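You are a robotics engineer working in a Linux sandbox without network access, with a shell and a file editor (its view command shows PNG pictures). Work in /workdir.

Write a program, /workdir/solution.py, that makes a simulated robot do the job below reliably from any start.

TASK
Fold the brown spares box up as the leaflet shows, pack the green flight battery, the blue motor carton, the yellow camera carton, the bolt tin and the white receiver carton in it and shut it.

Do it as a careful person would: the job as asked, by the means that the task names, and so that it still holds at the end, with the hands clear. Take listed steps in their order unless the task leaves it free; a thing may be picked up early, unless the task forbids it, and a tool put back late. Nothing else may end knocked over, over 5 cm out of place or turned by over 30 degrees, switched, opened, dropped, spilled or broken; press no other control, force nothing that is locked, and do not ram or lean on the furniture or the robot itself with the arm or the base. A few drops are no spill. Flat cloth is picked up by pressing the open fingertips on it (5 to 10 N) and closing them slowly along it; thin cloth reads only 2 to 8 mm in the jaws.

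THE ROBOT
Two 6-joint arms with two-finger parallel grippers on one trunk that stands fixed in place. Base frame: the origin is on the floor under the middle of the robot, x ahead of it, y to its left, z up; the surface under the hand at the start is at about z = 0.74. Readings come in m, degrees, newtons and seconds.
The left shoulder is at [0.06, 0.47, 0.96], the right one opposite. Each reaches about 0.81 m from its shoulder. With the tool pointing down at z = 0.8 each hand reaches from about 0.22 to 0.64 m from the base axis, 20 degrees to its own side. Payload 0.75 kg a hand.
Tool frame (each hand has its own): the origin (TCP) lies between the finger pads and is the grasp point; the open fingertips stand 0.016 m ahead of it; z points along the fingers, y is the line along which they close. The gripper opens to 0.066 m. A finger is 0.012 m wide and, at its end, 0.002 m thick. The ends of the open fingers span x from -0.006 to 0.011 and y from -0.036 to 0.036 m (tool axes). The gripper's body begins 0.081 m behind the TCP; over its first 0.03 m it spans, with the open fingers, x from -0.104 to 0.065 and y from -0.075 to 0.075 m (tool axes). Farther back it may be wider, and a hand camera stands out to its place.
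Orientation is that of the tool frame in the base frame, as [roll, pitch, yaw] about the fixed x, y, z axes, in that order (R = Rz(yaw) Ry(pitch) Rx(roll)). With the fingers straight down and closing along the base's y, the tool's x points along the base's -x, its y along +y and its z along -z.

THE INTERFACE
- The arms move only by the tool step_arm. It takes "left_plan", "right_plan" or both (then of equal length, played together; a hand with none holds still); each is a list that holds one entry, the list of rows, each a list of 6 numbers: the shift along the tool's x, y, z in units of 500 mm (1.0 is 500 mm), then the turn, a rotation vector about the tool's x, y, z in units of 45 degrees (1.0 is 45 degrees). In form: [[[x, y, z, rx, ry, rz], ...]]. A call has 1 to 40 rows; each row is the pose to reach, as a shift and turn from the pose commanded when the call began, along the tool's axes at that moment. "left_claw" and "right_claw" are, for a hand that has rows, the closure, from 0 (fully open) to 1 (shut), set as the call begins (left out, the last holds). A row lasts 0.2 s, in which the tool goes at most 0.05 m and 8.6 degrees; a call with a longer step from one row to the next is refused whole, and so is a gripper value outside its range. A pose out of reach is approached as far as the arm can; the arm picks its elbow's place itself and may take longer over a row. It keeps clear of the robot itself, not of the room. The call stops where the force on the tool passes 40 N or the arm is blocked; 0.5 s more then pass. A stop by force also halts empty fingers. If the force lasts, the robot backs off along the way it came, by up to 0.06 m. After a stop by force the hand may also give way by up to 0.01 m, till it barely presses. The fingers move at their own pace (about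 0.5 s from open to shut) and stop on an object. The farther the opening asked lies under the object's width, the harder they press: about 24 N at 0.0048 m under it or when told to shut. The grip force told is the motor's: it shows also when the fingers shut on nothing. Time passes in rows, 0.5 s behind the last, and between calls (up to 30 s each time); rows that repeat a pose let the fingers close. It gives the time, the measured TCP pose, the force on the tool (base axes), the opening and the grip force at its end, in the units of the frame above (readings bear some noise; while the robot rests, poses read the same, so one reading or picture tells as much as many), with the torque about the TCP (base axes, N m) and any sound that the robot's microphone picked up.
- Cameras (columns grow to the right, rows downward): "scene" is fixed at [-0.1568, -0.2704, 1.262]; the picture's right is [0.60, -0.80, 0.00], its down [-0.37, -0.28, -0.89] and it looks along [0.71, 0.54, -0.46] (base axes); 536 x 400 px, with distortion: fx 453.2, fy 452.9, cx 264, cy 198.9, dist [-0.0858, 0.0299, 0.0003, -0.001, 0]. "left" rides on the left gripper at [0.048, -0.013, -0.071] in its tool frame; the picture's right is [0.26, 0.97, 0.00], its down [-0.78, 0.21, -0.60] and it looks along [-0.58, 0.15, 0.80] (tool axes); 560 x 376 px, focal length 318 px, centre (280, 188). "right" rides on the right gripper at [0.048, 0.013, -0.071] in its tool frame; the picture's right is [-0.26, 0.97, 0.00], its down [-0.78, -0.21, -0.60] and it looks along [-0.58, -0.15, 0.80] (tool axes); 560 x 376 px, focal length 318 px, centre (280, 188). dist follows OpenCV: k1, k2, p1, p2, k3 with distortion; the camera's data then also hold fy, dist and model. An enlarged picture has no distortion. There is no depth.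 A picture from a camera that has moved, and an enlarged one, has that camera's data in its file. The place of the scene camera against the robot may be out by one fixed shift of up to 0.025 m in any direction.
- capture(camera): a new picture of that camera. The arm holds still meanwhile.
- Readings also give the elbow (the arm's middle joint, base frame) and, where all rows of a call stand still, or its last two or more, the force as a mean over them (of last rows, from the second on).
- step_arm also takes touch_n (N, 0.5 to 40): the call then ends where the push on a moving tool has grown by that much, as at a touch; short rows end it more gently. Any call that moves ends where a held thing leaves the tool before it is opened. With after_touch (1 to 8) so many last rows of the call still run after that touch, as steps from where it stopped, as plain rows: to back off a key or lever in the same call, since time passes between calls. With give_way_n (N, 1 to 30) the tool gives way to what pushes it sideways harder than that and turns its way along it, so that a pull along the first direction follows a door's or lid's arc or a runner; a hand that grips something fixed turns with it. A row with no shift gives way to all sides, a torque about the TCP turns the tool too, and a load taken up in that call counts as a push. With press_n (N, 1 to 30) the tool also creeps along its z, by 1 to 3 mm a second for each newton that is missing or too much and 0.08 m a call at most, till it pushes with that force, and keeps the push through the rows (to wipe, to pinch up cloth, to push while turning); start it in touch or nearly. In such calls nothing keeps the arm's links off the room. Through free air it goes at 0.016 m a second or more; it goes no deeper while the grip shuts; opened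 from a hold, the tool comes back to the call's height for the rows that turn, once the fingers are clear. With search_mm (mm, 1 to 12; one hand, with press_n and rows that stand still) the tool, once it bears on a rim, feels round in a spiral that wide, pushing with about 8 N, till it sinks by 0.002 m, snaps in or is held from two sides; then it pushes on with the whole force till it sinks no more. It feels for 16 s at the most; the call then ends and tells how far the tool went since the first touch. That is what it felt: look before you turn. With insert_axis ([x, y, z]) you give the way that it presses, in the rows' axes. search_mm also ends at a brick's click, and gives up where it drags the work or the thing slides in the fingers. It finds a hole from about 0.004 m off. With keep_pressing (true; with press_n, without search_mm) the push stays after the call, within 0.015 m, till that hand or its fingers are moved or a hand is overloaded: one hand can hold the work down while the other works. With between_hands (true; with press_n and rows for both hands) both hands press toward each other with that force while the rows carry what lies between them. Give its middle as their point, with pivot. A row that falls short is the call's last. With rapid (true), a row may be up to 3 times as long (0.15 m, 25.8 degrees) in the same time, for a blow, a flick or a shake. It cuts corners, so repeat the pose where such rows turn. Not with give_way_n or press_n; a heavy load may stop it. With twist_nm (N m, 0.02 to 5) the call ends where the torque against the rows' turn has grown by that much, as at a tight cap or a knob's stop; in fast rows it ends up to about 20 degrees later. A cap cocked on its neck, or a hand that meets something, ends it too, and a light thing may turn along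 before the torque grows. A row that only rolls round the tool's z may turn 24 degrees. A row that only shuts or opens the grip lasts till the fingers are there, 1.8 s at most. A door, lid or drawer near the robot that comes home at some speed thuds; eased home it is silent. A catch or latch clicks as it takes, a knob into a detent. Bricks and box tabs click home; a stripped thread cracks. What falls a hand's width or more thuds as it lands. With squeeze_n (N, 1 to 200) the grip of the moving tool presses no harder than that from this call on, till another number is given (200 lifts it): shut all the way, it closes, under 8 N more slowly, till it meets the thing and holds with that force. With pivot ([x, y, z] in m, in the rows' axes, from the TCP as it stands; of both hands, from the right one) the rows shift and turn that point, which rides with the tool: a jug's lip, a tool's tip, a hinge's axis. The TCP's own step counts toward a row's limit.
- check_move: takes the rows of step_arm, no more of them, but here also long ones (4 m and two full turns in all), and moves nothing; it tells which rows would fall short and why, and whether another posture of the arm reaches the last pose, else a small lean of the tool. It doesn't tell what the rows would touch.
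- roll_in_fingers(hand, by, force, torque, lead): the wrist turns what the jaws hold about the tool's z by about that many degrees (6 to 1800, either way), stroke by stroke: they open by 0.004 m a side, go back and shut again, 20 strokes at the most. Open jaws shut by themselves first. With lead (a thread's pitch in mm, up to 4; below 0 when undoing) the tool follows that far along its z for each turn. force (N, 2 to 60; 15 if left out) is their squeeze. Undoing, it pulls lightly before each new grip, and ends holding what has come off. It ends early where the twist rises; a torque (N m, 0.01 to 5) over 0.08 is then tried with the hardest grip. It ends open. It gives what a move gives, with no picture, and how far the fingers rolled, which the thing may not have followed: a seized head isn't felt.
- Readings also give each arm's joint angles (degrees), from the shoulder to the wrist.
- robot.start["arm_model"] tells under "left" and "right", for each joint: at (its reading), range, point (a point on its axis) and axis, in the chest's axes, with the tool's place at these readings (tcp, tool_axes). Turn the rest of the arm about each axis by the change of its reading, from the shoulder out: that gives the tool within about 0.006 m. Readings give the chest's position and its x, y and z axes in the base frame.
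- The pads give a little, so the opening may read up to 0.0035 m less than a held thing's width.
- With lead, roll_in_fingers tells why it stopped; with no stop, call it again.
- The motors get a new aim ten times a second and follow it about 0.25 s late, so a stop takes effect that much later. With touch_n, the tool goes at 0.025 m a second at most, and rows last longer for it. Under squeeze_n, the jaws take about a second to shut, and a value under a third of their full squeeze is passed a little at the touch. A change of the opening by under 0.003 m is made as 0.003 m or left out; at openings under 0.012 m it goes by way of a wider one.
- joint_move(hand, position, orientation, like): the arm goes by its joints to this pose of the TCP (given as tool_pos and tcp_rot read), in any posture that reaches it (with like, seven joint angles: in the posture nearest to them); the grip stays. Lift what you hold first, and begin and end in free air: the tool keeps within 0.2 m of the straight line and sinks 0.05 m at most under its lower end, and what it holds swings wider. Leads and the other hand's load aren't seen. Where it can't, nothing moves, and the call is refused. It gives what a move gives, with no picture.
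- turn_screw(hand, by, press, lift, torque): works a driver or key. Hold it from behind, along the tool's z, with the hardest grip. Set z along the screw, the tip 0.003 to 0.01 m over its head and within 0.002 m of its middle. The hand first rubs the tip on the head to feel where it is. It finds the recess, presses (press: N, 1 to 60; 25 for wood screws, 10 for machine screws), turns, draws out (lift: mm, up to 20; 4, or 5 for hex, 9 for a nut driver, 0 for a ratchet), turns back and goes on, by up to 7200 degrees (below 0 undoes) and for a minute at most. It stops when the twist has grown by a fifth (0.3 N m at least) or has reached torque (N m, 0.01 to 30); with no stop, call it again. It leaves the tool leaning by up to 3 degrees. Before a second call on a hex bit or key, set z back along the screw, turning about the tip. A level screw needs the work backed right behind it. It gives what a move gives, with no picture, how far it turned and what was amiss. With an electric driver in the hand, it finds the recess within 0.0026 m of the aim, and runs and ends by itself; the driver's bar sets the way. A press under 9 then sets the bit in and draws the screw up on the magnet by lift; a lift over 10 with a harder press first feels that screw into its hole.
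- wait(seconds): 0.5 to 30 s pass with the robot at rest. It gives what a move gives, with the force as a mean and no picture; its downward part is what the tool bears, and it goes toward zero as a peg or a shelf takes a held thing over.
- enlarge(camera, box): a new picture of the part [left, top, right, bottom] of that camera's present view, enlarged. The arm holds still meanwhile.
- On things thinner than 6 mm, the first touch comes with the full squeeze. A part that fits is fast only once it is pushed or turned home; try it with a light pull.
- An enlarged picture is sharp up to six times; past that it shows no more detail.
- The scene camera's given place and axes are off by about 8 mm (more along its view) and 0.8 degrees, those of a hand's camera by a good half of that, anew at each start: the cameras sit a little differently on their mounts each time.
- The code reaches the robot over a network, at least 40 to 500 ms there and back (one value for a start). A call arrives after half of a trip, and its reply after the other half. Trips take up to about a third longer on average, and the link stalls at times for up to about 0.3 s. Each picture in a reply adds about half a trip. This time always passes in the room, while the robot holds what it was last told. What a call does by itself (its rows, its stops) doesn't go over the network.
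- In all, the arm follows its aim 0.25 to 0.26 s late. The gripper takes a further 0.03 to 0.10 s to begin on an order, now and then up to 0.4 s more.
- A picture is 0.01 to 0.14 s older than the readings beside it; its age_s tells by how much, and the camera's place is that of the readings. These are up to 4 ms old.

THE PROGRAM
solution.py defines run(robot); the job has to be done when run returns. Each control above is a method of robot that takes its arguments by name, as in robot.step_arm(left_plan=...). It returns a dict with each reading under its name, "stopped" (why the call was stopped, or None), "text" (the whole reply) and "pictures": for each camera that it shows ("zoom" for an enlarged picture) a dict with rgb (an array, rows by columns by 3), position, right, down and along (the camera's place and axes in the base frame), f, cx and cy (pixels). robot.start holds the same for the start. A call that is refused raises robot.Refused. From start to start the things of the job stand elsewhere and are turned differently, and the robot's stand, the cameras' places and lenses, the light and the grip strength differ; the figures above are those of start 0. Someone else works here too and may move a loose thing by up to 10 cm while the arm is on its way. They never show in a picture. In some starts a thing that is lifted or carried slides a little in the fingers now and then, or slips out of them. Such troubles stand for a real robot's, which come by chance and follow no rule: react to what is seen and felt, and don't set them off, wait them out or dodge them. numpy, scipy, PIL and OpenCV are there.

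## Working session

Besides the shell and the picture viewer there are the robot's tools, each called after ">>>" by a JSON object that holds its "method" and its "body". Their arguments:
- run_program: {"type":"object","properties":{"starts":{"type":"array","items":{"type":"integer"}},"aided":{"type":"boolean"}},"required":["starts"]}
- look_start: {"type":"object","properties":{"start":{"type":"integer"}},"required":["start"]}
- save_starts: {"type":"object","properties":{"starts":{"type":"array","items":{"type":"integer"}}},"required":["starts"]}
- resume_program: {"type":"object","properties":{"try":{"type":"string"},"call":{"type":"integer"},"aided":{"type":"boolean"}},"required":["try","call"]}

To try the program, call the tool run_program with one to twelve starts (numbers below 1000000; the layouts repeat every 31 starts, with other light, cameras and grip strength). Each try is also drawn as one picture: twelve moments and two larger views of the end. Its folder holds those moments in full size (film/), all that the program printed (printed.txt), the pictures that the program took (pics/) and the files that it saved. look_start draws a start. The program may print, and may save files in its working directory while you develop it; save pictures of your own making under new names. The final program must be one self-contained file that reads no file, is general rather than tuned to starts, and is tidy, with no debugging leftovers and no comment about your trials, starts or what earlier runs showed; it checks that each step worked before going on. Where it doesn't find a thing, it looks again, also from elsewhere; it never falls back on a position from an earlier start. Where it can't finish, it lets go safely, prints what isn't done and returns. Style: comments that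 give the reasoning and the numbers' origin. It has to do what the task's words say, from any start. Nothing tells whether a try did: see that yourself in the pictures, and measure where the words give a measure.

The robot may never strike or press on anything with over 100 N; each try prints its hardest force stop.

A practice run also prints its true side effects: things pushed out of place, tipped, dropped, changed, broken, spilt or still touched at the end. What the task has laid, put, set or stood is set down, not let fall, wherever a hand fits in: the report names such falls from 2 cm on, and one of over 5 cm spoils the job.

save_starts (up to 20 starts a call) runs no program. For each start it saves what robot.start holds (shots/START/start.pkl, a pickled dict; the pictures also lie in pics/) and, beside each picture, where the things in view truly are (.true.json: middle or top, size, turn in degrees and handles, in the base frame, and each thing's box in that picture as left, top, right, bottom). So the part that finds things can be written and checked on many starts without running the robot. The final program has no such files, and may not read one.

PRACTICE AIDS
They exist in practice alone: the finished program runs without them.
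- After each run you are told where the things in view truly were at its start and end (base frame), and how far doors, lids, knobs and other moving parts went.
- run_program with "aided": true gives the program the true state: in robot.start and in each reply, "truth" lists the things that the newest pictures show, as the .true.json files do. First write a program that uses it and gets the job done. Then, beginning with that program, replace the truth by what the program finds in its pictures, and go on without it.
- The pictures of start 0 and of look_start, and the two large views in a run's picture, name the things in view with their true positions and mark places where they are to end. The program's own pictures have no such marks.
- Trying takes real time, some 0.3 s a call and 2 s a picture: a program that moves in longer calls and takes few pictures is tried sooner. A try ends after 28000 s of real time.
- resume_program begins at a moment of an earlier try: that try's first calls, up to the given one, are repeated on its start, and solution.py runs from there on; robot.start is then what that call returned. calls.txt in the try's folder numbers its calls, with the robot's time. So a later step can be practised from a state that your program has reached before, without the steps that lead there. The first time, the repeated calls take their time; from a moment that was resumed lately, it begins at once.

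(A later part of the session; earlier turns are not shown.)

```bash
cd /workdir; cat src/goods.py src/survey.py src/track.py src/box.py
```

```text
from track import *
# ---------------------------------------------------------------- finding the goods

class Block:
    """Something box-shaped that stands on its 'place'."""

    def __init__(self, place, size):
        self.place, self.size = place, np.array(size, float)

    def corners(self):
        return apply(self.place, np.array([(x, y, z) for x in (-0.5, 0.5) for y in (-0.5, 0.5) for z in (0, 1)]) * self.size)

    def distance(self, points):
        d = np.abs(apply(inv(self.place), points) - self.size * Z / 2) - self.size / 2
        return np.linalg.norm(np.maximum(d, 0), axis=-1) + np.minimum(d.max(-1), 0)


# Length, width and height (mm) as pictures show them, and the paint: the range of its hue (degrees)
# and its least saturation at both ends of that; None for white or bare metal. Glare turns the
# yellow pale and greenish, while card and wood stay below hue 45.
TIN = "bolt tin"
GOODS = {
    "green flight battery": ((75, 34, 29), (95, 158, 0.22, 0.22)),
    "blue motor carton": ((44, 44, 27), (205, 248, 0.42, 0.42)),
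    "yellow camera carton": ((50, 36, 26), (42, 68, 0.53, 0.2)),
    TIN: ((45, 45, 20), None),
    "white receiver carton": ((42, 30, 20), None),
}
BOARD = 6 * MM  # thickness of the wooden board that they come on


def is_round(name, size):
    return name == TIN and size[0] == size[1]


def paint(shot, hue):
    """1 where a picture has this hue; for None, where it is grey and brighter than the table, as
    the tops of the tin (1.3 to 1.5 times) and of the white carton (1.6) are."""
    if hue is None:
        light, brown, tint = colours(shot)
        return np.float32(np.clip((light - 1.1) / 0.16, 0, 1) * (np.abs(brown) < 0.05) * (np.abs(tint) < 0.06))
    h, s, v = cv2.split(cv2.cvtColor(np.float32(cv2.GaussianBlur(shot["rgb"], (3, 3), 0)), cv2.COLOR_RGB2HSV))
    return np.float32((h > hue[0]) & (h < hue[1]) & (s > np.interp(h, hue[:2], hue[2:])) & (v > 50))


def match(shot, name, size, foot, around, reach, cell, headings):
    """Lay the picture on a level plane through the thing and slide its outline over that, up to
    'reach' from 'around'. A coloured thing shows its sides too, a bright one only its top.
    Returns the share of the outline that is filled, less that of a rim round it, and the place."""
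    hue, half = GOODS[name][1], int(0.07 / cell)
    steps = np.arange(-int(reach / cell) - half, int(reach / cell) + half + 1) * cell
    level = foot + size[2] * (1 if hue is None else 0.5)
    plane = np.dstack(np.meshgrid(around[0] + steps, around[1] + steps, level, indexing="ij"))
    points = apply(inv(shot["pose"]), plane)
    uv = pixels(shot, points)
    seen = in_view(shot, uv) & (points[..., 2] > 0.05)

    def disc(diameter):
        return cv2.getStructuringElement(cv2.MORPH_ELLIPSE, (int(diameter / cell) | 1,) * 2)

    # The print leaves holes and notches in the paint; the hull of each small patch is free of them.
    image = sample(paint(shot, hue) * shot["open"], uv) * seen
    image = cv2.morphologyEx(np.uint8(image > 0.35), cv2.MORPH_CLOSE, disc(0.008))
    for patch in cv2.findContours(image, cv2.RETR_EXTERNAL, cv2.CHAIN_APPROX_SIMPLE)[0]:
        if cv2.minEnclosingCircle(patch)[1] * cell < 0.06:
            cv2.fillConvexPoly(image, cv2.convexHull(patch), 1)
    eye = shot["pose"][:3, 3] - np.r_[around[:2], level]
    circle = is_round(name, size)
    angles = np.radians(range(0, 360, 10) if circle else range(45, 360, 90))
    outline = np.c_[np.cos(angles), np.sin(angles)] * size[:2] / (2 if circle else np.sqrt(2))
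    found = []
    for heading in headings[:1] if circle else headings:
        corners = outline @ spin(2, heading)[:2, :2].T
        shown = [eye[:2] + (corners - eye[:2]) * eye[2] / (eye[2] - k * (foot + size[2] - level)) for k in (-1, 1)]
        cells = np.vstack(shown)[:, ::-1] / cell + half
        inside = cv2.fillConvexPoly(np.zeros((2 * half + 1,) * 2, np.uint8), cv2.convexHull(np.int32(cells * 16)), 1, shift=4)
        rim = cv2.dilate(inside, disc(0.014)) - inside
        fits = cv2.matchTemplate(np.float32(image), np.float32(inside / inside.sum() - rim / rim.sum()), cv2.TM_CCORR)
        found.append((fits.max(), heading, np.unravel_index(fits.argmax(), fits.shape)))
    share, heading, (i, j) = max(found)
    return share, on_table(*plane[i + half, j + half, :2], heading, foot)


def spot(shot, name, size, table, around, reach):
    """How well the thing fits anywhere within 'reach' of 'around', and the thing as it lies there."""
    _, place = match(shot, name, size, table, around, reach, 3 * MM, np.radians(range(0, 180, 15)))
    angles = np.radians(range(0, 360, 10))
    ring = apply(place, np.c_[np.cos(angles), np.sin(angles), 0 * angles] * (size / 2 + 0.012))
    foot = table + BOARD * ((sample(evidence(shot), pixels(shot, apply(inv(shot["pose"]), ring))[None]) > 0.5).mean() > 0.3)
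    share, place = match(shot, name, size, foot, place[:3, 3], 0.012, MM, np.radians(range(0, 180, 3)))
    for other, (its_size, hue) in GOODS.items():  # the tin and the white carton differ in shape only
        if hue == GOODS[name][1] and other != name:
            if match(shot, other, np.array(its_size) * MM, foot, place[:3, 3], 0.008, MM, np.radians(range(0, 180, 6)))[0] > share:
                return 0.0, None
    return share, Block(place, size)
from bench import *
# ---------------------------------------------------------------- looking round

def survey_poses(arm, blank, seed, count=7):
    """Views of the blank that lie far apart in the joints, so that each zero error shows."""
    rng, found = np.random.default_rng(seed), []
    rim = apply(blank, rim_points(OUTLINE)[0])
    for _ in range(1500):
        target = apply(blank, [0, rng.uniform(-0.05, 0.22), 0])
        eye = target + rng.uniform([-0.2, -0.35, 0.2], [0.1, 0.35, 0.34])
        T = viewpoint(arm, eye, target, rot(Z, rng.uniform(0, 360)) @ X)
        q = arm.solve(T)
        if (arm.margin(q) > 8 and abs(q[3]) < 1.2 and T[2, 2] < -0.55 and T[2, 3] > blank[2, 3] + 0.13
                and 0.29 < T[0, 3] < 0.52 and apply(T, [-0.11, 0, -0.1])[0] < 0.6):
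            p = apply(inv(T @ arm.mount), rim)
            # The fingers hide the picture's lower corners.
            clear = (p[:, 2] > 0) & (np.abs(p[:, 0]) < 0.8 * p[:, 2]) & (np.abs(p[:, 1]) < 0.55 * p[:, 2])
            clear &= (p[:, 1] < -0.2 * p[:, 2]) | (np.abs(p[:, 0]) < 0.35 * p[:, 2])
            found.append((clear.sum(), q))
    found = [q for _, q in sorted(found, key=lambda f: -f[0])[:max(2 * count, len(found) // 2)]]
    chosen = found[:1]
    while len(chosen) < min(count, len(found)):
        chosen.append(max(found, key=lambda q: min(np.linalg.norm((q - c) * [2, 2, 1, 1.5, 1.5, 0.7]) for c in chosen)))
    return sorted(chosen, key=lambda q: q[5])


def survey(bench):
    """Find the blank, calibrate both arms on it, find the goods and map the table."""
    rig, flat, ground = bench.rig, Box(np.eye(4)), bench.ground
    for arm in rig.arms:
        rig.jump(arm, PARK)
    blank, share = ground.find(flat, [rig.look()])
    for attempt in range(3):
        if attempt or share < 0.4:  # look for it with the hands' cameras
            shots = []
            for arm in rig.arms:
                for turn in (-25, 15, 50):
                    rig.swing(arm, PARK + np.radians([turn, -10, 0, 0, -25, 0]), width=OPEN)
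                    shots.append(rig.look(arm))
                rig.swing(arm, PARK)
            blank = ground.find(flat, shots)[0]
        shots = {arm: [] for arm in rig.arms}
        for arm in rig.arms:
            for q in survey_poses(arm, blank, attempt):
                rig.swing(arm, q, width=OPEN)
                shot = rig.look(arm)
                shots[arm].append(shot | {"blank": ground.find(flat, [shot], blank)[0]})
            rig.swing(arm, PARK)
        blank, misfit = calibrate(shots, blank)
        if misfit < 0.85 + 0.2 * attempt:
            break
        for arm in rig.arms:
            arm.zero, arm.seat, arm.mount = np.zeros(6), np.eye(4), arm.told_mount
    else:
        raise Trouble("the flat box was not found")
    bench.box, bench.ground = Box(blank), Ground(blank[2, 3])
    for arm in rig.arms:
        for shot in shots[arm]:
            bench.ground.add(shot | {"pose": arm.true(shot["q"]) @ arm.mount}, bench.box)
    bench.ground.clear(bench.box)
    bench.ground.update()
    bench.seek(GOODS)
    bench.ground.update(bench.goods.values())
    bench.travel(rig.right, PARK)
from box import *
# ---------------------------------------------------------------- finding the box

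def colours(shot):
    """Brightness as a share of the table's, brownness beyond the table's, and tint (how far green
    lies under the mean of red and blue). The table is what is grey and not dark."""
    if "colours" not in shot:
        rgb = cv2.GaussianBlur(shot["rgb"].astype(np.float32), (3, 3), 0)
        light = rgb.sum(2)
        brown, tint = (rgb @ np.float32([[1, 1], [0, -2], [-1, 1]]) / (light[..., None] + 60)).transpose(2, 0, 1)
        grey = (np.abs(brown - 0.01) < 0.07) & (np.abs(tint) < 0.04) & (light > 200) & (shot["open"] > 0)
        level = np.percentile(brown[grey], 35) if grey.any() else 0.0
        grey &= np.abs(brown - level) < 0.02
        shot["colours"] = light / (np.median(light[grey]) if grey.any() else 350.0), brown - np.float32(level), tint
    return shot["colours"]


def evidence(shot):
    """+1 where a picture shows card or wood, -1 where it shows something grey like the table, 0 at
    the robot and at all that has a colour. Under any lamp card is 0.13 browner than the table."""
    if "evidence" not in shot:
        light, brown, tint = colours(shot)
        known = (light > np.where(brown > 0.06, 0.25, 0.5)) & (np.abs(tint + 0.01) < 0.06) & (np.abs(brown - 0.08) < 0.14)
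        shot["evidence"] = np.float32(np.clip((brown - 0.06) / 0.03, -1, 1) * known * shot["open"])
    return shot["evidence"]


class Ground:
    """The table from above, in cells of 5 mm."""

    CELL = 5 * MM
    LOW = np.array([0.1, -0.7])
    SHAPE = (160, 320)
    EDGE = 0.32  # the table's near edge lies before this x, wherever the robot stands

    def __init__(self, height):
        self.height = height
        self.points = np.dstack([np.indices(self.SHAPE).transpose(1, 2, 0) * self.CELL + self.LOW,
                                 np.full(self.SHAPE, height)])
        self.votes = np.zeros(self.SHAPE + (3,), np.float32)  # seen at all, as table, as wood

    def drape(self, shot, image):
        """An image of this camera, laid on the table; 0 where the camera does not look."""
        points = apply(inv(shot["pose"]), self.points)
        uv = pixels(shot, points)
        seen = in_view(shot, uv) & (points[..., 2] > 0.6 * np.linalg.norm(points, axis=2))
        return (sample(image, uv).T * seen.T).T

    def find(self, box, shots, near=None):
        """Slide and turn the box's outline over the pictures. Returns its best place and the
        share of the outline and of a grey rim round it that fits there."""
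        seen = np.float32(np.clip(sum(self.drape(s, evidence(s)) for s in shots), -1, 1))
        headings, allowed = np.radians(range(0, 360, 3)), 1
        if near is not None:
            headings = heading_of(near) + np.radians(range(-9, 10, 3))
            allowed = np.linalg.norm(self.points - near[:3, 3], axis=2) < 0.09
        slabs, found = Box(np.eye(4), box.angle).slabs(), []
        for heading in headings:
            inside = np.zeros((161, 161), np.uint8)
            for slab in slabs:
                cells = (slab @ spin(2, heading).T)[:, 1::-1] / self.CELL + 80
                cv2.fillConvexPoly(inside, cv2.convexHull(np.int32(cells * 16)), 1, shift=4)
            rim = np.ones((11, 11))
            stencil = (2 * np.float32(inside) - cv2.dilate(inside, rim)) * (1 - 0.7 * np.float32(cv2.erode(inside, rim)))
            fits = cv2.filter2D(seen, -1, stencil / np.abs(stencil).sum(), borderType=cv2.BORDER_CONSTANT) * allowed
            found.append((fits.max(), heading, np.unravel_index(fits.argmax(), fits.shape)))
        share, heading, cell = max(found)
        return pose(spin(2, heading), self.points[cell]), share

    def add(self, shot, box):
        """Count what a picture shows of each cell; the box hides what lies behind it."""
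        light, brown, tint = colours(shot)
        grey = (np.abs(brown) < 0.035) & (np.abs(tint) < 0.035) & (np.abs(light - 0.95) < 0.42)
        shown = shot["open"] * (1 - cv2.dilate(painted(shot, box.slabs()), np.ones((7, 7))))
        self.votes += self.drape(shot, np.float32(np.dstack([shown, shown * grey, shown * (evidence(shot) > 0.5)])))

    def clear(self, box):
        """Under the box and just round it there is nothing else."""
        under = np.zeros(self.SHAPE, np.uint8)
        for slab in box.slabs():
            cv2.fillConvexPoly(under, cv2.convexHull(np.int32((slab[:, :2] - self.LOW)[:, ::-1] / self.CELL + 0.5)), 1)
        self.votes[cv2.dilate(under, np.ones((5, 5))) > 0] = 99, 99, 0

    def update(self, goods=()):
        """How far each cell lies from all that is on the table ('to_things'), and from all but the
        goods and the board that they stand on ('to_tall'). What was not seen counts as a thing."""
        seen, grey, wood = self.votes.transpose(2, 0, 1)
        x = self.points[..., 0]
        bare = (grey > 0.45 * seen + 0.1) | (x < self.EDGE)
        under = np.zeros(self.SHAPE, bool)
        for thing in goods:
            under |= thing.distance(self.points) < 0.025
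        parts = cv2.connectedComponents(np.uint8((wood > 0.45 * seen + 0.1) | under))[1]
        self.board = np.isin(parts, parts[under]) & ~bare

        def distance(free):
            things = cv2.morphologyEx(np.uint8(~free), cv2.MORPH_OPEN, np.ones((3, 3)))
            return (cv2.distanceTransform(1 - things, cv2.DIST_L2, 5) - cv2.distanceTransform(things, cv2.DIST_L2, 5)) * self.CELL

        self.to_things, self.to_tall = distance(bare), distance(bare | self.board)

    def at(self, cells, points):
        i = np.clip(np.rint((points[..., :2] - self.LOW) / self.CELL).astype(int), 0, np.array(self.SHAPE) - 1)
        return cells[i[..., 0], i[..., 1]]


def outline_edges(box, shot, reach):
    """For each panel, the edges that the camera sees against the table. Of a cut edge's two
    corners, that one counts whose one face is turned to the camera and the other away."""
    cover, found, expected = np.float32(painted(shot, box.slabs())), {}, 0
    for name, panel in PANELS.items():
        view = inv(shot["pose"]) @ box.frame(name)
        eye, outward = inv(view)[:3, 3], np.cross(panel.along, Z)
        upper = (eye[2] > CARD / 2) != (((eye - panel.rim) * outward).sum(1) > 0)
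        points, outward = panel.rim + np.outer(upper, Z) * CARD, outward + np.outer(2 * upper - 1, Z)
        uv, n = normals(shot, view, points, panel.along, outward)
        beyond = uv[:, None] + np.array([2.5, 6])[:, None] * n[:, None]
        free = (sample(cover, beyond).sum(1) == 0) & in_view(shot, uv, 8) & (apply(view, points)[:, 2] > 0.05)
        free &= sample(shot["open"], beyond).all(1)
        if free.any():
            found[name] = card_edges(shot, view, points[free], panel.along[free], outward[free], reach)
            expected += (sample(evidence(shot), beyond[free])[:, 1] != 0).sum()
    return found, expected


def refit(box, shots, loose):
    """Fit the box's place and the creases {name: (least, most)} to pictures; all other bent creases
    may give a little. Returns the share of its outline that the pictures bear out, and the box."""
    names, known = [name for name in PANELS if name in loose or box.angle[name]], box.angle
    views = [inv(shot["pose"]) for shot in shots]
    for reach in (26, 13, 6, 3):
        if reach in (26, 6):
            for name, (least, most) in loose.items():
                trials = [box.bent({name: a}) for a in np.arange(least, most + 1, 3.0)]
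                box = max(trials, key=lambda b: sum(np.vdot(np.float32(painted(s, b.slabs())), evidence(s)) for s in shots)
                          - 3 * abs(b.angle[name] - box.angle[name]))
        found = [outline_edges(box, shot, reach) for shot in shots]
        prior = np.array([(box if name in loose else Box(box.place, known)).angle[name] for name in names])
        doubt = np.array([8 if name in loose else 1 for name in names])  # degrees, for the cost of a pixel

        def moved(x):
            return Box(box.place @ on_table(x[0] * 0.01, x[1] * 0.01, x[2] * 0.07, 0), known | dict(zip(names, prior + doubt * x[3:])))

        def offsets(b):
            return np.concatenate([[]] + [e.misfit(view @ b.frame(name)) for view, (edges, _) in zip(views, found)
                                          for name, e in edges.items()])

        def misfit(x):
            scale = max(0.7, reach / 6)
            off = offsets(moved(x)) / scale
            return np.r_[x, scale * np.sign(off) * np.sqrt(np.log1p(off ** 2))]

        box = moved(least_squares(misfit, np.zeros(3 + len(names)), max_nfev=8, ftol=1e-3).x)
    return (np.abs(offsets(box)) < 1.6).sum() / max(sum(expected for _, expected in found), 60), box
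from see import *
# ---------------------------------------------------------------- the box

def mirrored(half):
    return list(half) + [(-x, y) for x, y in half[::-1]]


def panel_table():
    """name: (parent, a point of the crease, the way the flat panel leaves it, outline), in mm on
    the flat blank, from a rectified picture of it. The origin is the middle of the floor, on the
    table; y runs toward the lid."""
    table = {
        "floor": (None, (0, 0), (0, 1), mirrored([(96.5, -91.5), (96.5, 91.5)])),
        "front wall": ("floor", (0, -91.5), (0, -1), mirrored([(98.3, -142.6), (98.3, -91.5)])),
        "wall top": ("front wall", (0, -142.6), (0, -1), mirrored([(94.3, -148.9), (94.3, -142.6)])),
        "inner wall": ("wall top", (0, -148.9), (0, -1),
                       mirrored([(36, -200), (38, -203), (69, -203), (71, -200), (90.8, -200), (94, -148.9)])),
        "back wall": ("floor", (0, 91.5), (0, 1), mirrored([(96.5, 91.5), (96.5, 142.5)])),
        "lid": ("back wall", (0, 142.5), (0, 1), mirrored([(92.7, 142.5), (92.7, 315.5)])),
        "lid flap": ("lid", (0, 315.5), (0, 1), mirrored([(87, 315.5), (76, 359.6)])),
    }
    ear = [(100.3, 88), (146, 88), (146, 128), (136.5, 148), (100.3, 148)]
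    wing = [(92, 149.6), (101, 151.3), (109.5, 157), (118, 167.5), (127, 182), (135, 197.5), (135, 293), (92, 309.6)]
    for name, s in (("right", 1), ("left", -1)):
        def placed(outline, t=1):
            return [(s * x, t * y) for x, y in outline][::s * t]
        table[name + " side"] = ("floor", (s * 96.5, 0), (s, 0), placed([(96.5, -89.2), (148, -89.2), (148, 89.2), (96.5, 89.2)]))
        table[name + " front ear"] = (name + " side", (s * 123, -88), (0, -1), placed(ear, -1))
        table[name + " back ear"] = (name + " side", (s * 123, 88), (0, 1), placed(ear))
        table[name + " lid wing"] = ("lid", (s * 92, 245), (s, 0), placed(wing))
    return table


class Panel:
    def __init__(self, parent, point, outward, outline):
        self.parent, self.outline = parent, np.array(outline) * MM
        x = np.r_[outward, 0.0]
        # The crease's frame: x leaves it along the flat panel, z is up. Card bends at its middle.
        self.crease = pose(np.c_[x, np.cross(Z, x), Z], np.r_[np.array(point) * MM, CARD / 2])
        self.uncrease = inv(self.crease)
        self.rim, self.along = rim_points(self.outline)
        skin = np.vstack([np.pad(self.outline, ((0, 0), (0, 1))), self.rim[::4]])
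        self.skin = np.vstack([skin, skin + Z * CARD])

    def folded(self, angle):
        return self.crease @ pose(spin(1, -np.radians(angle))) @ self.uncrease


PANELS = {name: Panel(*row) for name, row in panel_table().items()}


class Box:
    """Where the box is and how far each crease is bent."""

    def __init__(self, place, angles=None):
        self.place = place
        self.angle = dict.fromkeys(PANELS, 0.0) | (angles or {})
        self.frames = {"floor": place}

    def bent(self, angles):
        return Box(self.place, self.angle | angles)

    def frame(self, name):
        """Takes points of the flat blank to where they are on this panel."""
        if name not in self.frames:
            self.frames[name] = self.frame(PANELS[name].parent) @ PANELS[name].folded(self.angle[name])
        return self.frames[name]

    def crease(self, name):
        return self.frame(PANELS[name].parent) @ PANELS[name].crease

    def slabs(self):
        """For each panel, points all round it."""
        return [apply(self.frame(name), panel.skin) for name, panel in PANELS.items()]
```

```bash
cd /workdir; cat src/pack.py src/shut.py; cat exp/full.py exp/dev.py exp/off.py
```

```text
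from fold import *
# ---------------------------------------------------------------- packing

# Where the goods go (mm, the box's axes): two rows that leave room for the open fingers, which
# close along y, and 12 mm or more for the wings and the flap. The two bright things lie apart.
SPOTS = dict(zip(GOODS, ((30, -35), (-46, -28), (-2, 38), (55, 31), (-57, 40))))
SPARE = 16 * MM  # by so much the jaws open wider than a thing


def spot_of(box, name):
    return apply(box.place, np.r_[np.array(SPOTS[name]) * MM, CARD])


def clasp(thing, foot, heading, lean):
    """The tool pose that holds the thing's upper 17 mm when it stands on 'foot'. The jaws close at
    right angles to 'heading', and the hand leans about their line, so that they stay on its faces."""
    R = spin(2, heading)
    return tool(TIP, foot + Z * max(thing.size[2] - 17 * MM, 7 * MM), R @ spin(1, np.radians(lean)) @ -Z, R @ Y)


def comfort(bench, arm, T, width, blocks):
    """0 for a grip that leaves the joints 8 degrees and the hand 6 mm; a millimetre less counts as 3 degrees."""
    score = min(ease(arm, [shifted(T, Z * 0.06), T]) - 8, 0)
    if score > -20:
        score += 3 * min(bench.room([T, shifted(T, Z * 0.03)], blocks, min(width + SPARE, OPEN)).min() / MM - 6, 0)
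    return score


def best_carry(bench, arm, name, thing, ends):
    """This arm's best way to take the thing to one of the ends (score, foot, heading of the grip):
    its score, the arm, the tool's first and last pose, and the width that it holds."""
    blocks, found = bench.blocks(arm, name, alone=True) + bench.panels(), []
    turns = range(0, 360, 30 if is_round(name, thing.size) else 90)

    def best(places, lean, width):
        poses = [(score, clasp(thing, foot, heading, lean)) for score, foot, heading in places]
        return max(((score + comfort(bench, arm, T, width, blocks), T) for score, T in poses), key=lambda way: way[0])

    for width in {side for side in thing.size[:2] if side < 54 * MM}:
        starts = [(0, thing.place[:3, 3], heading_of(thing.place) + np.radians(turn))
                  for turn in turns if thing.size[int(turn % 180 != 90)] == width]
        for lean in range(-40, 41, 10):
            (first, start), (last, end) = best(starts, lean, width), best(ends, lean, width)
            found.append((first + last - abs(lean) / 10 - width / 0.03, arm, start, end, width))
    return max(found, key=lambda way: way[0])


def relays(bench, name):
    """Free places between the arms, where the right hand can leave a thing for the left one: on the
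    bare table, or where another has stood. The best reached come first."""
    ground, radius = bench.ground, np.hypot(*bench.goods[name].size[:2]) / 2
    blocks = bench.blocks(bench.rig.left, name, alone=True) + bench.panels()
    feet = [np.array([x, y, ground.height]) for x in np.arange(0.36, 0.5, 0.03) for y in np.arange(-0.15, 0.16, 0.025)]
    feet = [foot for foot in feet if ground.at(ground.to_things, foot) > radius] + bench.vacated
    feet = [foot for foot in feet if min(block.distance(foot) for block in blocks) > radius + 0.018]
    return sorted(feet, key=lambda foot: foot[0] + 1.5 * abs(foot[1]))[:8]


def next_carry(bench, name):
    """Only the left hand reaches into the box. Where it reaches the thing badly, the right one helps;
    it leaves the gripped width along x, so that both hands can lean toward it."""
    (left, right), thing = bench.rig.arms, bench.goods[name]
    inside = [(0, spot_of(bench.box, name), heading_of(bench.box.place) + turn) for turn in (0, np.pi)]
    ways = [best_carry(bench, left, name, thing, inside)]
    if ways[0][0] < -8 and (feet := relays(bench, name)):
        onward = [best_carry(bench, left, name, Block(pose(spin(2, np.pi / 2), foot), thing.size), inside)[0] for foot in feet]
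        ways.append(best_carry(bench, right, name, thing, [(score, foot, k * np.pi / 2) for score, foot in zip(onward, feet) for k in (-1, 1)]))
    score, *way = max(ways, key=lambda way: way[0])
    if score < -45:
        raise Trouble(f"no hand finds a grip on the {name}")
    return way


def pick_up(bench, name, arm, T, width):
    """Take the thing at the pose T, if a last look shows that it is still there."""
    rig, thing = bench.rig, bench.goods[name]
    bench.travel(arm, shifted(T, Z * 0.06), OPEN)
    rig.move(arm, shifted(T, Z * 0.036), step=0.015)
    rig.settle(arm, 1.5 * MM, tries=2)
    share, place = match(bench.without_twin(rig.look(arm), name), name, thing.size, thing.place[2, 3], thing.place[:3, 3],
                         0.02, 2 * MM, [heading_of(thing.place)])
    if share < 0.25 or gap(place, thing.place)[0] > 0.011:
        raise Trouble("it is no longer where it was")
    rig.move(arm, T, step=0.007, width=min(width + SPARE, OPEN), squeeze_n=200)
    if arm.now[2, 3] > T[2, 3] + 6 * MM:
        raise Trouble("a finger has met something")
    rig.grip(arm, 0, rows=5, squeeze_n=18)
    if abs(arm.width - width + 1 * MM) > 4.5 * MM:
        raise Trouble("it is not between the jaws as planned")
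    rig.move(arm, shifted(T, Z * 0.07), step=0.02, rest=0)


def put_down(bench, name, arm, T, width):
    """Set the thing down at the pose T. It may have slid lower in the jaws and then stands sooner,
    but not by as much as another thing or a wall is high."""
    rig = bench.rig
    bench.travel(arm, shifted(T, Z * 0.085), carried=name)
    if arm.width < width - 8 * MM:
        raise Slipped("it has left the jaws")
    rig.move(arm, shifted(T, Z * 0.032), step=0.018)
    rig.settle(arm, 1.5 * MM, tries=1)
    for height in (14, 5, -1):
        rig.move(arm, shifted(T, Z * height * MM), step=0.006, loaded=True)
        left = arm.now[2, 3] - T[2, 3]
        if left > (height + 5) * MM:
            break
    if left > 17 * MM:
        rig.move(arm, shifted(T, Z * 0.085), step=0.02)
        raise Trouble("something is in its way")
    rig.grip(arm, min(width + 12 * MM, OPEN), rows=2, squeeze_n=200)
    rig.move(arm, shifted(T, Z * 0.075), step=0.02, rest=0)


def carry(bench, name):
    """Take the thing one leg on. True if it was set down in the box."""
    arm = next_carry(bench, name)[0]
    bench.make_room(arm, bench.goods[name].place[:3, 3])
    if not bench.sight(arm, name, bench.goods[name].place[:3, 3]):
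        bench.seek([name])
    arm, start, end, width = next_carry(bench, name)
    thing = bench.goods[name]
    bench.make_room(arm, np.minimum(start[:3, 3], end[:3, 3]) if arm is bench.rig.left else end[:3, 3])
    pick_up(bench, name, arm, start, width)
    if thing.place[2, 3] > bench.ground.height and bench.ground.at(bench.ground.board, thing.place[:3, 3]):
        bench.vacated.append(thing.place[:3, 3])
    try:
        put_down(bench, name, arm, end, width)
    except Slipped:
        thing.place = pose(p=np.r_[arm.now[:2, 3], bench.ground.height])
        raise
    except Trouble:
        put_down(bench, name, arm, start, width)
        raise
    thing.place = end @ inv(start) @ thing.place
    return arm is bench.rig.left


def pack(bench):
    """Put the goods in the box, the nearest first. One that has slipped and fallen in is taken up
    again and set in its place."""
    packed = set()

    def lies_well(name):
        spot = spot_of(bench.box, name)
        return bench.sight(bench.rig.left, name, spot) and np.linalg.norm(bench.goods[name].place[:2, 3] - spot[:2]) < 0.016

    def go():
        if carry(bench, name):
            bench.track()
            if lies_well(name):
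                packed.add(name)

    for name in sorted(GOODS, key=lambda name: bench.goods[name].place[0, 3]):
        bench.until(lambda: name in packed, go, f"pack the {name}", 9)
from pack import *
# ---------------------------------------------------------------- shutting

def with_lid(box, wall, lid, flap):
    return box.bent({"back wall": wall, "lid": lid, "lid flap": flap})


def lift_lid(bench):
    """No finger gets under the flat lid, so the flap is the handle with which the back wall is creased.
    The goods hold the floor down meanwhile. The lid's weight brings it back to about 25 degrees."""
    rig, arm, box = bench.rig, bench.rig.left, bench.box
    wall, lid = box.angle["back wall"], box.angle["lid"]

    def poses(flip, lean):
        def at(wall, lid, flap, reach=333):
            return holding(with_lid(box, wall, lid, flap), "lid flap", (0, reach), (0, -1), flip, lean)
        up = [at(*key) for key in ((15, 8, 78), (30, 10, 68), (45, 11, 60), (60, 12, 54), (75, 13, 50), (90, 16, 48))]
        return [at(wall, lid, 84, 385), at(wall, lid, 84), *up, at(70, 10, 56), at(50, 7, 64), at(28, 4, 74), at(28, 4, 74, 385)]

    above, held, *turn, away = bench.best(arm, [(abs(a) / 4, poses(f, a), poses(f, a)) for f in (1, -1) for a in range(-30, 31, 10)],
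                                          "take the flap", 30 * MM)[0]
    bench.travel(arm, above, 46 * MM)
    take_panel(rig, held)
    rig.move(arm, *turn, step=0.016)
    rig.grip(arm, 40 * MM, rows=2)
    rig.move(arm, away, step=0.02, rest=0)
    bench.box = with_lid(box, 25, 4, box.angle["lid flap"])


# The lid's slope, the flap's angle, and how far behind and before their crease the fingertips lie (mm).
# The flap's edge passes the front wall at a slope of 165, bent by 96 or more. The box slides away from
# the push, so the jaws go on closing there: an edge that has landed on the wall is then pushed off it.
TUCK = ((150, 70, 39, 35), (153, 82, 39, 35), (156, 94, 39, 34), (159, 104, 40, 34), (162, 109, 40, 33), (165, 115, 38, 33),
        (167, 120, 36, 31), (169, 120, 35, 27), (172, 114, 35, 19), (175, 104, 37, 9))


def close_lid(bench):
    """The rear fingertip hooks behind the lid's corner and sweeps it over. Then the jaws close on that
    corner like a fork, which bends the flap in, and carry it down till the flap is behind the front wall."""
    rig, box = bench.rig, bench.box
    wall, lid = box.angle["back wall"], box.angle["lid"]

    def on_lid(wall, lid, along, flap=0):
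        """The outer face 'along' mm beyond the flap's crease, as a stance at the front wall counts."""
        frame = with_lid(box, wall, lid, flap).frame("lid flap" if along > 0 else "lid")
        return apply(inv(box.crease("front wall")) @ frame, np.array([0, 315.5 + along, 0]) * MM)[::2] / MM

    def split(slope):
        """Back wall and lid for this slope of the lid. In new card the back wall's crease gives first."""
        now = min(wall + (slope - wall - lid) * (1 if lid < 20 else 0.6), 90)
        return now, slope - now

    sweep = []
    for slope in np.linspace(wall + lid, 95, 6) if wall + lid < 90 else [wall + lid]:
        roll = 12 * max(95 - slope, 0) / 70
        sweep.append((INNER, *on_lid(*split(slope), 0) + polar(22, roll - 90), roll, 66))
    sweep += [(INNER, *on_lid(*split(slope), -19), roll, 66)
              for slope, roll in ((110, 5), (120, 10), (130, 15), (140, 20), (147, 22)) if slope > wall + lid]
    sweep.append((INNER, *on_lid(*split(149), -40), 8, 66))
    start = [(INNER, sweep[0][1] - 30, sweep[0][2] + 90, 12, 66), (INNER, sweep[0][1] - 22, sweep[0][2], 12, 66)]
    tuck = []
    for slope, flap, behind, before in TUCK:
        rear, front = on_lid(90, slope - 90, -behind), on_lid(90, slope - 90, before, flap)
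        dx, dz = front - rear
        tuck.append((INNER, *rear, np.degrees(np.arctan2(dz, dx)), min(np.hypot(dx, dz), 66)))
    press = [(INNER, *on_lid(90, angle, -40), 3, 66) for angle in (85, 88, 90.5)]
    st = stance(bench, "front wall", start + sweep[::2] + tuck[::2] + press[-1:], most_lean=10)[0]
    if wall + lid > 168:  # the flap is in, and a push is all that is left
        bench.travel(st.arm, shifted(st.at(*press[0]), Z * 0.04), OPEN)
    else:
        bench.travel(st.arm, st.at(*start[0]), OPEN)
        st.go(rig, start[1], 0.02)
        for key in sweep + tuck:
            st.go(rig, key, 0.004 if key in tuck else 0.01, width=key[4] * MM, squeeze_n=14, rest=0, loaded=True)
            if np.linalg.norm(st.where(INNER) - key[1:3]) > 11:
                raise Trouble("the lid has caught on something")
    for key in press:
        st.go(rig, key, 0.004, width=OPEN, squeeze_n=200)
        if st.lag(key) > 4:
            break
    rig.move(st.arm, shifted(st.arm.goal, Z * 0.02), shifted(st.arm.goal, Z * 0.12), step=0.015)
    bench.box = with_lid(box, 89, 90, 88).bent({"left lid wing": 88, "right lid wing": 88})


def shut(bench):
    """Raise the lid and close it. A lid whose flap has not caught springs up, to about 45 degrees at both creases."""
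    def slope():
        states = [{"back wall": wall, "lid": lid, "lid flap": flap} for wall, lid, flap in ((0, 0, 66), (25, 0, 66), (45, 45, 66))]
        angle = bench.track((0, 60, 60), {"back wall": (0, 92), "lid": (-3, 93)}, spread=(0.55, 0.15, 0), or_else=states)
        return angle["back wall"] + angle["lid"]

    def go():
        (lift_lid if bench.box.angle["back wall"] < 14 else close_lid)(bench)

    bench.until(lambda: slope() > 176, go, "shut the lid", 7)
from dev import *
def play_steps(bench,first=0,last=99):
    G=globals(); f=G['close_lid']
    def g(bench):
        checkpoint('l%d'%bench.rig.robot.n,bench); CUR['high']=.4; f(bench); say(angles())
    G['close_lid']=g
    wrap(G,'roll_over',lambda r,b: say('rolled',r,angles()))
    for nm in ('raise_front','lock_front'):
        def h(bench,f=G[nm],nm=nm): checkpoint(nm[:1]+'f%d'%bench.rig.robot.n,bench); f(bench)
        G[nm]=h
    try:
        for i,(what,step) in list(enumerate(STEPS))[first:last]:
            step(bench); say(angles()); checkpoint(str(i+1),bench)
            if i==0: save_map(bench)
        say('DONE')
    except Trouble as t: say('GAVE UP',t)
    leave(bench); bench.rig.call('wait',seconds=10); snap(bench.rig,'end',bench.box.place[:3,3]+[0,0,.04]); say(angles())
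@guarded
def run(robot): play_steps(begin(robot))
from main import *
import os, pickle, sys, time, traceback
np.set_printoptions(precision=1,suppress=True,linewidth=200)
LOG=open('log.txt','w'); DET=open('detail.txt','w')
_print=print
def say(*a): _print(*a,file=LOG,flush=True); det(*a)
def det(*a): _print(*a,file=DET,flush=True)
KNOWN={}; CUR={}
class Spy:
    def __init__(s,robot,n=0): s.r=robot; s.n=n; s.start=robot.start; s.Refused=robot.Refused; s.t=0; s.note(robot.start); CUR['spy']=s
    def note(s,r):
        s.last=r; s.t=r.get('time',s.t)
        if r.get('truth'): s.truth={t['name'].replace('brown spares box','').strip():t for t in r['truth']}; KNOWN.update(s.truth)
    def __getattr__(s,name):
        def f(**k):
            s.n+=1; r=getattr(s.r,name)(**k); s.note(r)
            if r.get('stopped'): (det if 'left the tool' in r['stopped'] else say)('   STOP',s.n,r['stopped'][:90])
            for l in r['text'].split('\n'):
                if any(w in l for w in ('sound','click','thud','heard','short','slid')): say('   TXT',s.n,l[:160])
            if name=='step_arm' and 'bench' in CUR and 'corr' in CUR and CUR['bench'].box is not None: step_note(s,r,k)
            return r
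        return f
def angles(T=None): return ' '.join(f"{short(n)}={t['now']:.0f}" for n,t in sorted((T or CUR['spy'].truth).items()) if 'now' in t and abs(t['now'])>1.5)
def step_note(s,r,k):
    b=CUR['bench']; side='left' if 'left_plan' in k else 'right'; a=getattr(b.rig,side); a.read(r); B=CUR['corr']@true_place(); t=KNOWN['']
    T=inv(B)@a.now
    if T[2,3]<CUR.get("high",.12): det(f"    {s.n} {s.t:.0f}s {side[0]} {sys._getframe(4).f_code.co_name}<{sys._getframe(5).f_code.co_name} tips {apply(T,finger(1,a.width))*1000} {apply(T,finger(-1,a.width))*1000} w={a.width*1000:.1f} g={r[side+'_grip_force']:.0f} F={(B[:3,:3].T@a.force).round()} | {angles()} @{t['centre'][0]*1000:.0f},{t['centre'][1]*1000:.0f},{t['centre'][2]*1000-740:.0f},{t['yaw']:.0f}")
def checkpoint(name,bench):
    spy=bench.rig.robot; bench.rig.robot=None
    import __main__
    for c in (Bench,Rig,Arm,Chain,Ground,Box,Block): c.__module__='__main__'; setattr(__main__,c.__name__,c)
    pickle.dump(dict(n=spy.n,bench=bench,known=KNOWN,corr=CUR.get('corr')),open(f'ck_{name}.pkl','wb')); bench.rig.robot=spy; say(f'CK {name} {spy.n} {spy.t:.0f}s')
def restore(robot,path):
    import __main__
    for c in (Bench,Rig,Arm,Chain,Ground,Box,Block): setattr(__main__,c.__name__,c)
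    d=pickle.load(open(path,'rb')); KNOWN.update(d['known']); CUR['corr']=d['corr']; CUR['bench']=b=d['bench']; b.box=Box(b.box.place,b.box.angle); b.rig.robot=Spy(robot,d['n']); b.rig.robot.truth=KNOWN; return b
def true_place(): b=KNOWN['']; return on_table(*b['centre'][:2],np.radians(b['yaw']),0.74)
def snap(rig,name,P,w=70):
    c=CUR.get('scene') or rig.look(); CUR['scene']=c; u=pixels(c,apply(inv(camera_pose(c)),P)); H,W=400,536
    x=int(np.clip(u[0]-w,0,W-2*w)); y=int(np.clip(u[1]-w*.75,0,H-1.5*w))
    z=rig.call('enlarge',camera='scene',box=[x,y,x+2*w,y+int(1.5*w)])['pictures']['zoom']
    cv2.imwrite(f's_{rig.robot.n:03d}_{name}.png',z['rgb'][:,:,::-1])
def short(n): return ''.join(w[0] for w in n.split()).upper()
def save_map(bench,name='map.png'):
    g=bench.ground; im=np.zeros(g.SHAPE+(3,),np.uint8); im[...,1]=np.clip(g.to_things*2500,0,200)*(g.to_things>0)+50*(g.to_things>0); im[...,2]=200*(g.to_tall<0); im[...,0]=255*g.board
    for s in bench.box.slabs():
        c=np.int32((s[:,1::-1]-g.LOW[::-1])/g.CELL); cv2.polylines(im,[cv2.convexHull(c)],True,(255,255,255))
    cv2.imwrite(name,im[::-1,::-1])
def wrap(owner,name,after):
    f=owner[name] if isinstance(owner,dict) else getattr(owner,name)
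    def g(*a,**k):
        r=f(*a,**k); after(r,*a,**k); return r
    owner.__setitem__(name,g) if isinstance(owner,dict) else setattr(owner,name,g)
def _refit(r,box,shots,loose):
    share,b=r; s=CUR['spy']; D=inv(CUR['corr']@true_place())@b.place
    f=f'rf_{s.n:04d}.pkl'
    if not os.path.exists(f): pickle.dump(dict(shots=[dict(cam={k:shot[k] for k in ('f','cx','cy')},png=cv2.imencode('.png',shot['rgb'][:,:,::-1])[1].tobytes(),pose=shot['pose'],open=np.packbits(shot['open'])) for shot in shots],place=box.place,angle=box.angle,loose=loose,true=CUR['corr']@true_place(),ang={n:t['now'] for n,t in KNOWN.items() if 'now' in t}),open(f,'wb'))
    CUR.setdefault('shares',[]).append(share)
def _track(r,bench,point=None,loose=None,*a,**k):
    b=bench.box; s=CUR['spy']; D=inv(CUR['corr']@true_place())@b.place; share=CUR.pop('shares'); loose=loose or {}
    say(f"  {s.n} {s.t:.0f}s fit {max(share[-6:]):.2f}{'*%d'%len(share) if len(share)>1 else ''} e {D[0,3]*1000:.0f},{D[1,3]*1000:.0f},{np.degrees(heading_of(D)):.1f} @{b.place[0,3]*1000:.0f},{b.place[1,3]*1000:.0f},{np.degrees(heading_of(b.place))%360:.0f}",*[f"{short(n)} {b.angle[n]:.0f}/{KNOWN.get(n,{}).get('now',-99):.0f}"+('' if n in s.truth else '?') for n in loose])
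def _spot(r,shot,name,*a):
    share,b=r; t=KNOWN.get(name); s=CUR['spy']; e=''
    if b is not None and t and 'corr' in CUR: e=f"e {(b.place[:3,3]-apply(CUR['corr'],[*t['centre'][:2],t['foot_top_z'][0]]))*1000} {(np.degrees(heading_of(b.place))-t['yaw']+45)%90-45:.0f} @{np.multiply(t['centre'],1000).round()}"
    (say if sys._getframe(2).f_code.co_name!='seek' else det)(f"  {s.n} {s.t:.0f}s spot {name.split()[0]} {share:.2f} {e}")
def _calibrate(r,*a): CUR['corr']=r[0]@inv(true_place()); say('cal',round(r[1],2),(r[0]-true_place())[:3,3]*1000)
def hook():
    G=globals(); wrap(G,'refit',_refit); wrap(G,'spot',_spot); wrap(Bench,'track',_track); wrap(G,'calibrate',_calibrate)
    wrap(Bench,'best',lambda r,b,arm,o,what,*a: (say if r[1]<3 else det)('  best',what,round(r[1]),*((r[0].flip,r[0].lean,r[0].along) if isinstance(r[0],Stance) else ())))
    G['print']=lambda *a,**k: _print(*a,**k) if k else say('  PRINT',*[str(x)[:110] for x in a])
    def _carry(r,bench,name):
        t=KNOWN[name]; p=apply(inv(true_place()),t['centre'])*1000; say(f"  {CUR['spy'].n} {CUR['spy'].t:.0f}s carried {name.split()[1]} {r} in box {p.round()} yaw {(t['yaw']-KNOWN['']['yaw']+45)%90-45:.0f}")
    wrap(G,'carry',_carry)
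    wrap(G,'match',lambda r,shot,name,size,foot,around,*a: sys._getframe(2).f_code.co_name=='pick_up' and say(f"   hover {r[0]:.2f} {(r[1][:2,3]-around[:2])*1000}"))
    wrap(Bench,'withdraw',lambda r,b,arm: say('  WITHDRAW',arm.side,repr(sys.exc_info()[1])))
def stepwise(rig):
    """every pose of a move in a call of its own"""
    f=Rig.move
    def g(self,arm,*poses,**k):
        for i,T in enumerate(poses): f(self,arm,T,**(k if i==len(poses)-1 else k|{'rest':0}))
    Rig.move=g; CUR['high']=.4
def begin(robot):
    hook(); CUR['bench']=b=Bench(Rig(Spy(robot))); return b
def guarded(f):
    def run(robot):
        try: f(robot)
        except Exception: say('FAILED',traceback.format_exc()[-700:])
    return run
def resume(robot,*paths):
    """the checkpoint among these whose arms stand where the robot's do"""
    import __main__,glob
    for c in (Bench,Rig,Arm,Chain,Ground,Box,Block): setattr(__main__,c.__name__,c)
    def far(p):
        d=pickle.load(open(p,'rb')); return sum(np.linalg.norm(a.reading[:3,3]-robot.start[a.side+'_tool_pos']) for a in d['bench'].rig.arms)
    p=min((f for q in paths for f in glob.glob('/workdir/runs/'+q)),key=far); say('resume',p[14:],round(far(p)*1000,1)); b=restore(robot,p); hook(); return b
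# offline helpers
import sys,json,pickle,glob
sys.path[:0]=['/workdir/src']
from survey import *
np.set_printoptions(precision=2,suppress=True,linewidth=200)
def load_shot(png):
    s=json.load(open(png.replace('.png','.json'))); s['rgb']=cv2.imread(png)[:,:,::-1].copy(); return s
def posed(arm,s):
    s['q']=arm.chain.inverse(camera_pose(s)@inv(arm.told_mount)); s['pose']=arm.true(s['q'])@arm.mount
    points=hand_points(OPEN); s['open']=np.ones(s['rgb'].shape[:2],np.uint8)
    s['open']-=cv2.dilate(painted(s,[apply(arm.true(s['q']),points[(k*points[:,1]>0)&(points[:,2]>-.06)]) for k in (-1,1)]),np.ones((13,13))); return s
def truth(n):
    T={}
    for f in glob.glob(f'/workdir/shots/{n}/pics/*.true.json'):
        d=json.load(open(f)); d=d['things'] if isinstance(d,dict) else d
        for t in d: T[t['name']]=t
    return T
def start(n): return pickle.load(open(f'/workdir/shots/{n}/start.pkl','rb'))
def place(n): b=truth(n)['brown spares box']; return on_table(*b['centre'][:2],np.radians(b['yaw']),.74)
def load_ck(path):
    import __main__
    for c in (Bench,Rig,Arm,Chain,Ground,Box,Block): setattr(__main__,c.__name__,c)
    return pickle.load(open(path,'rb'))
```

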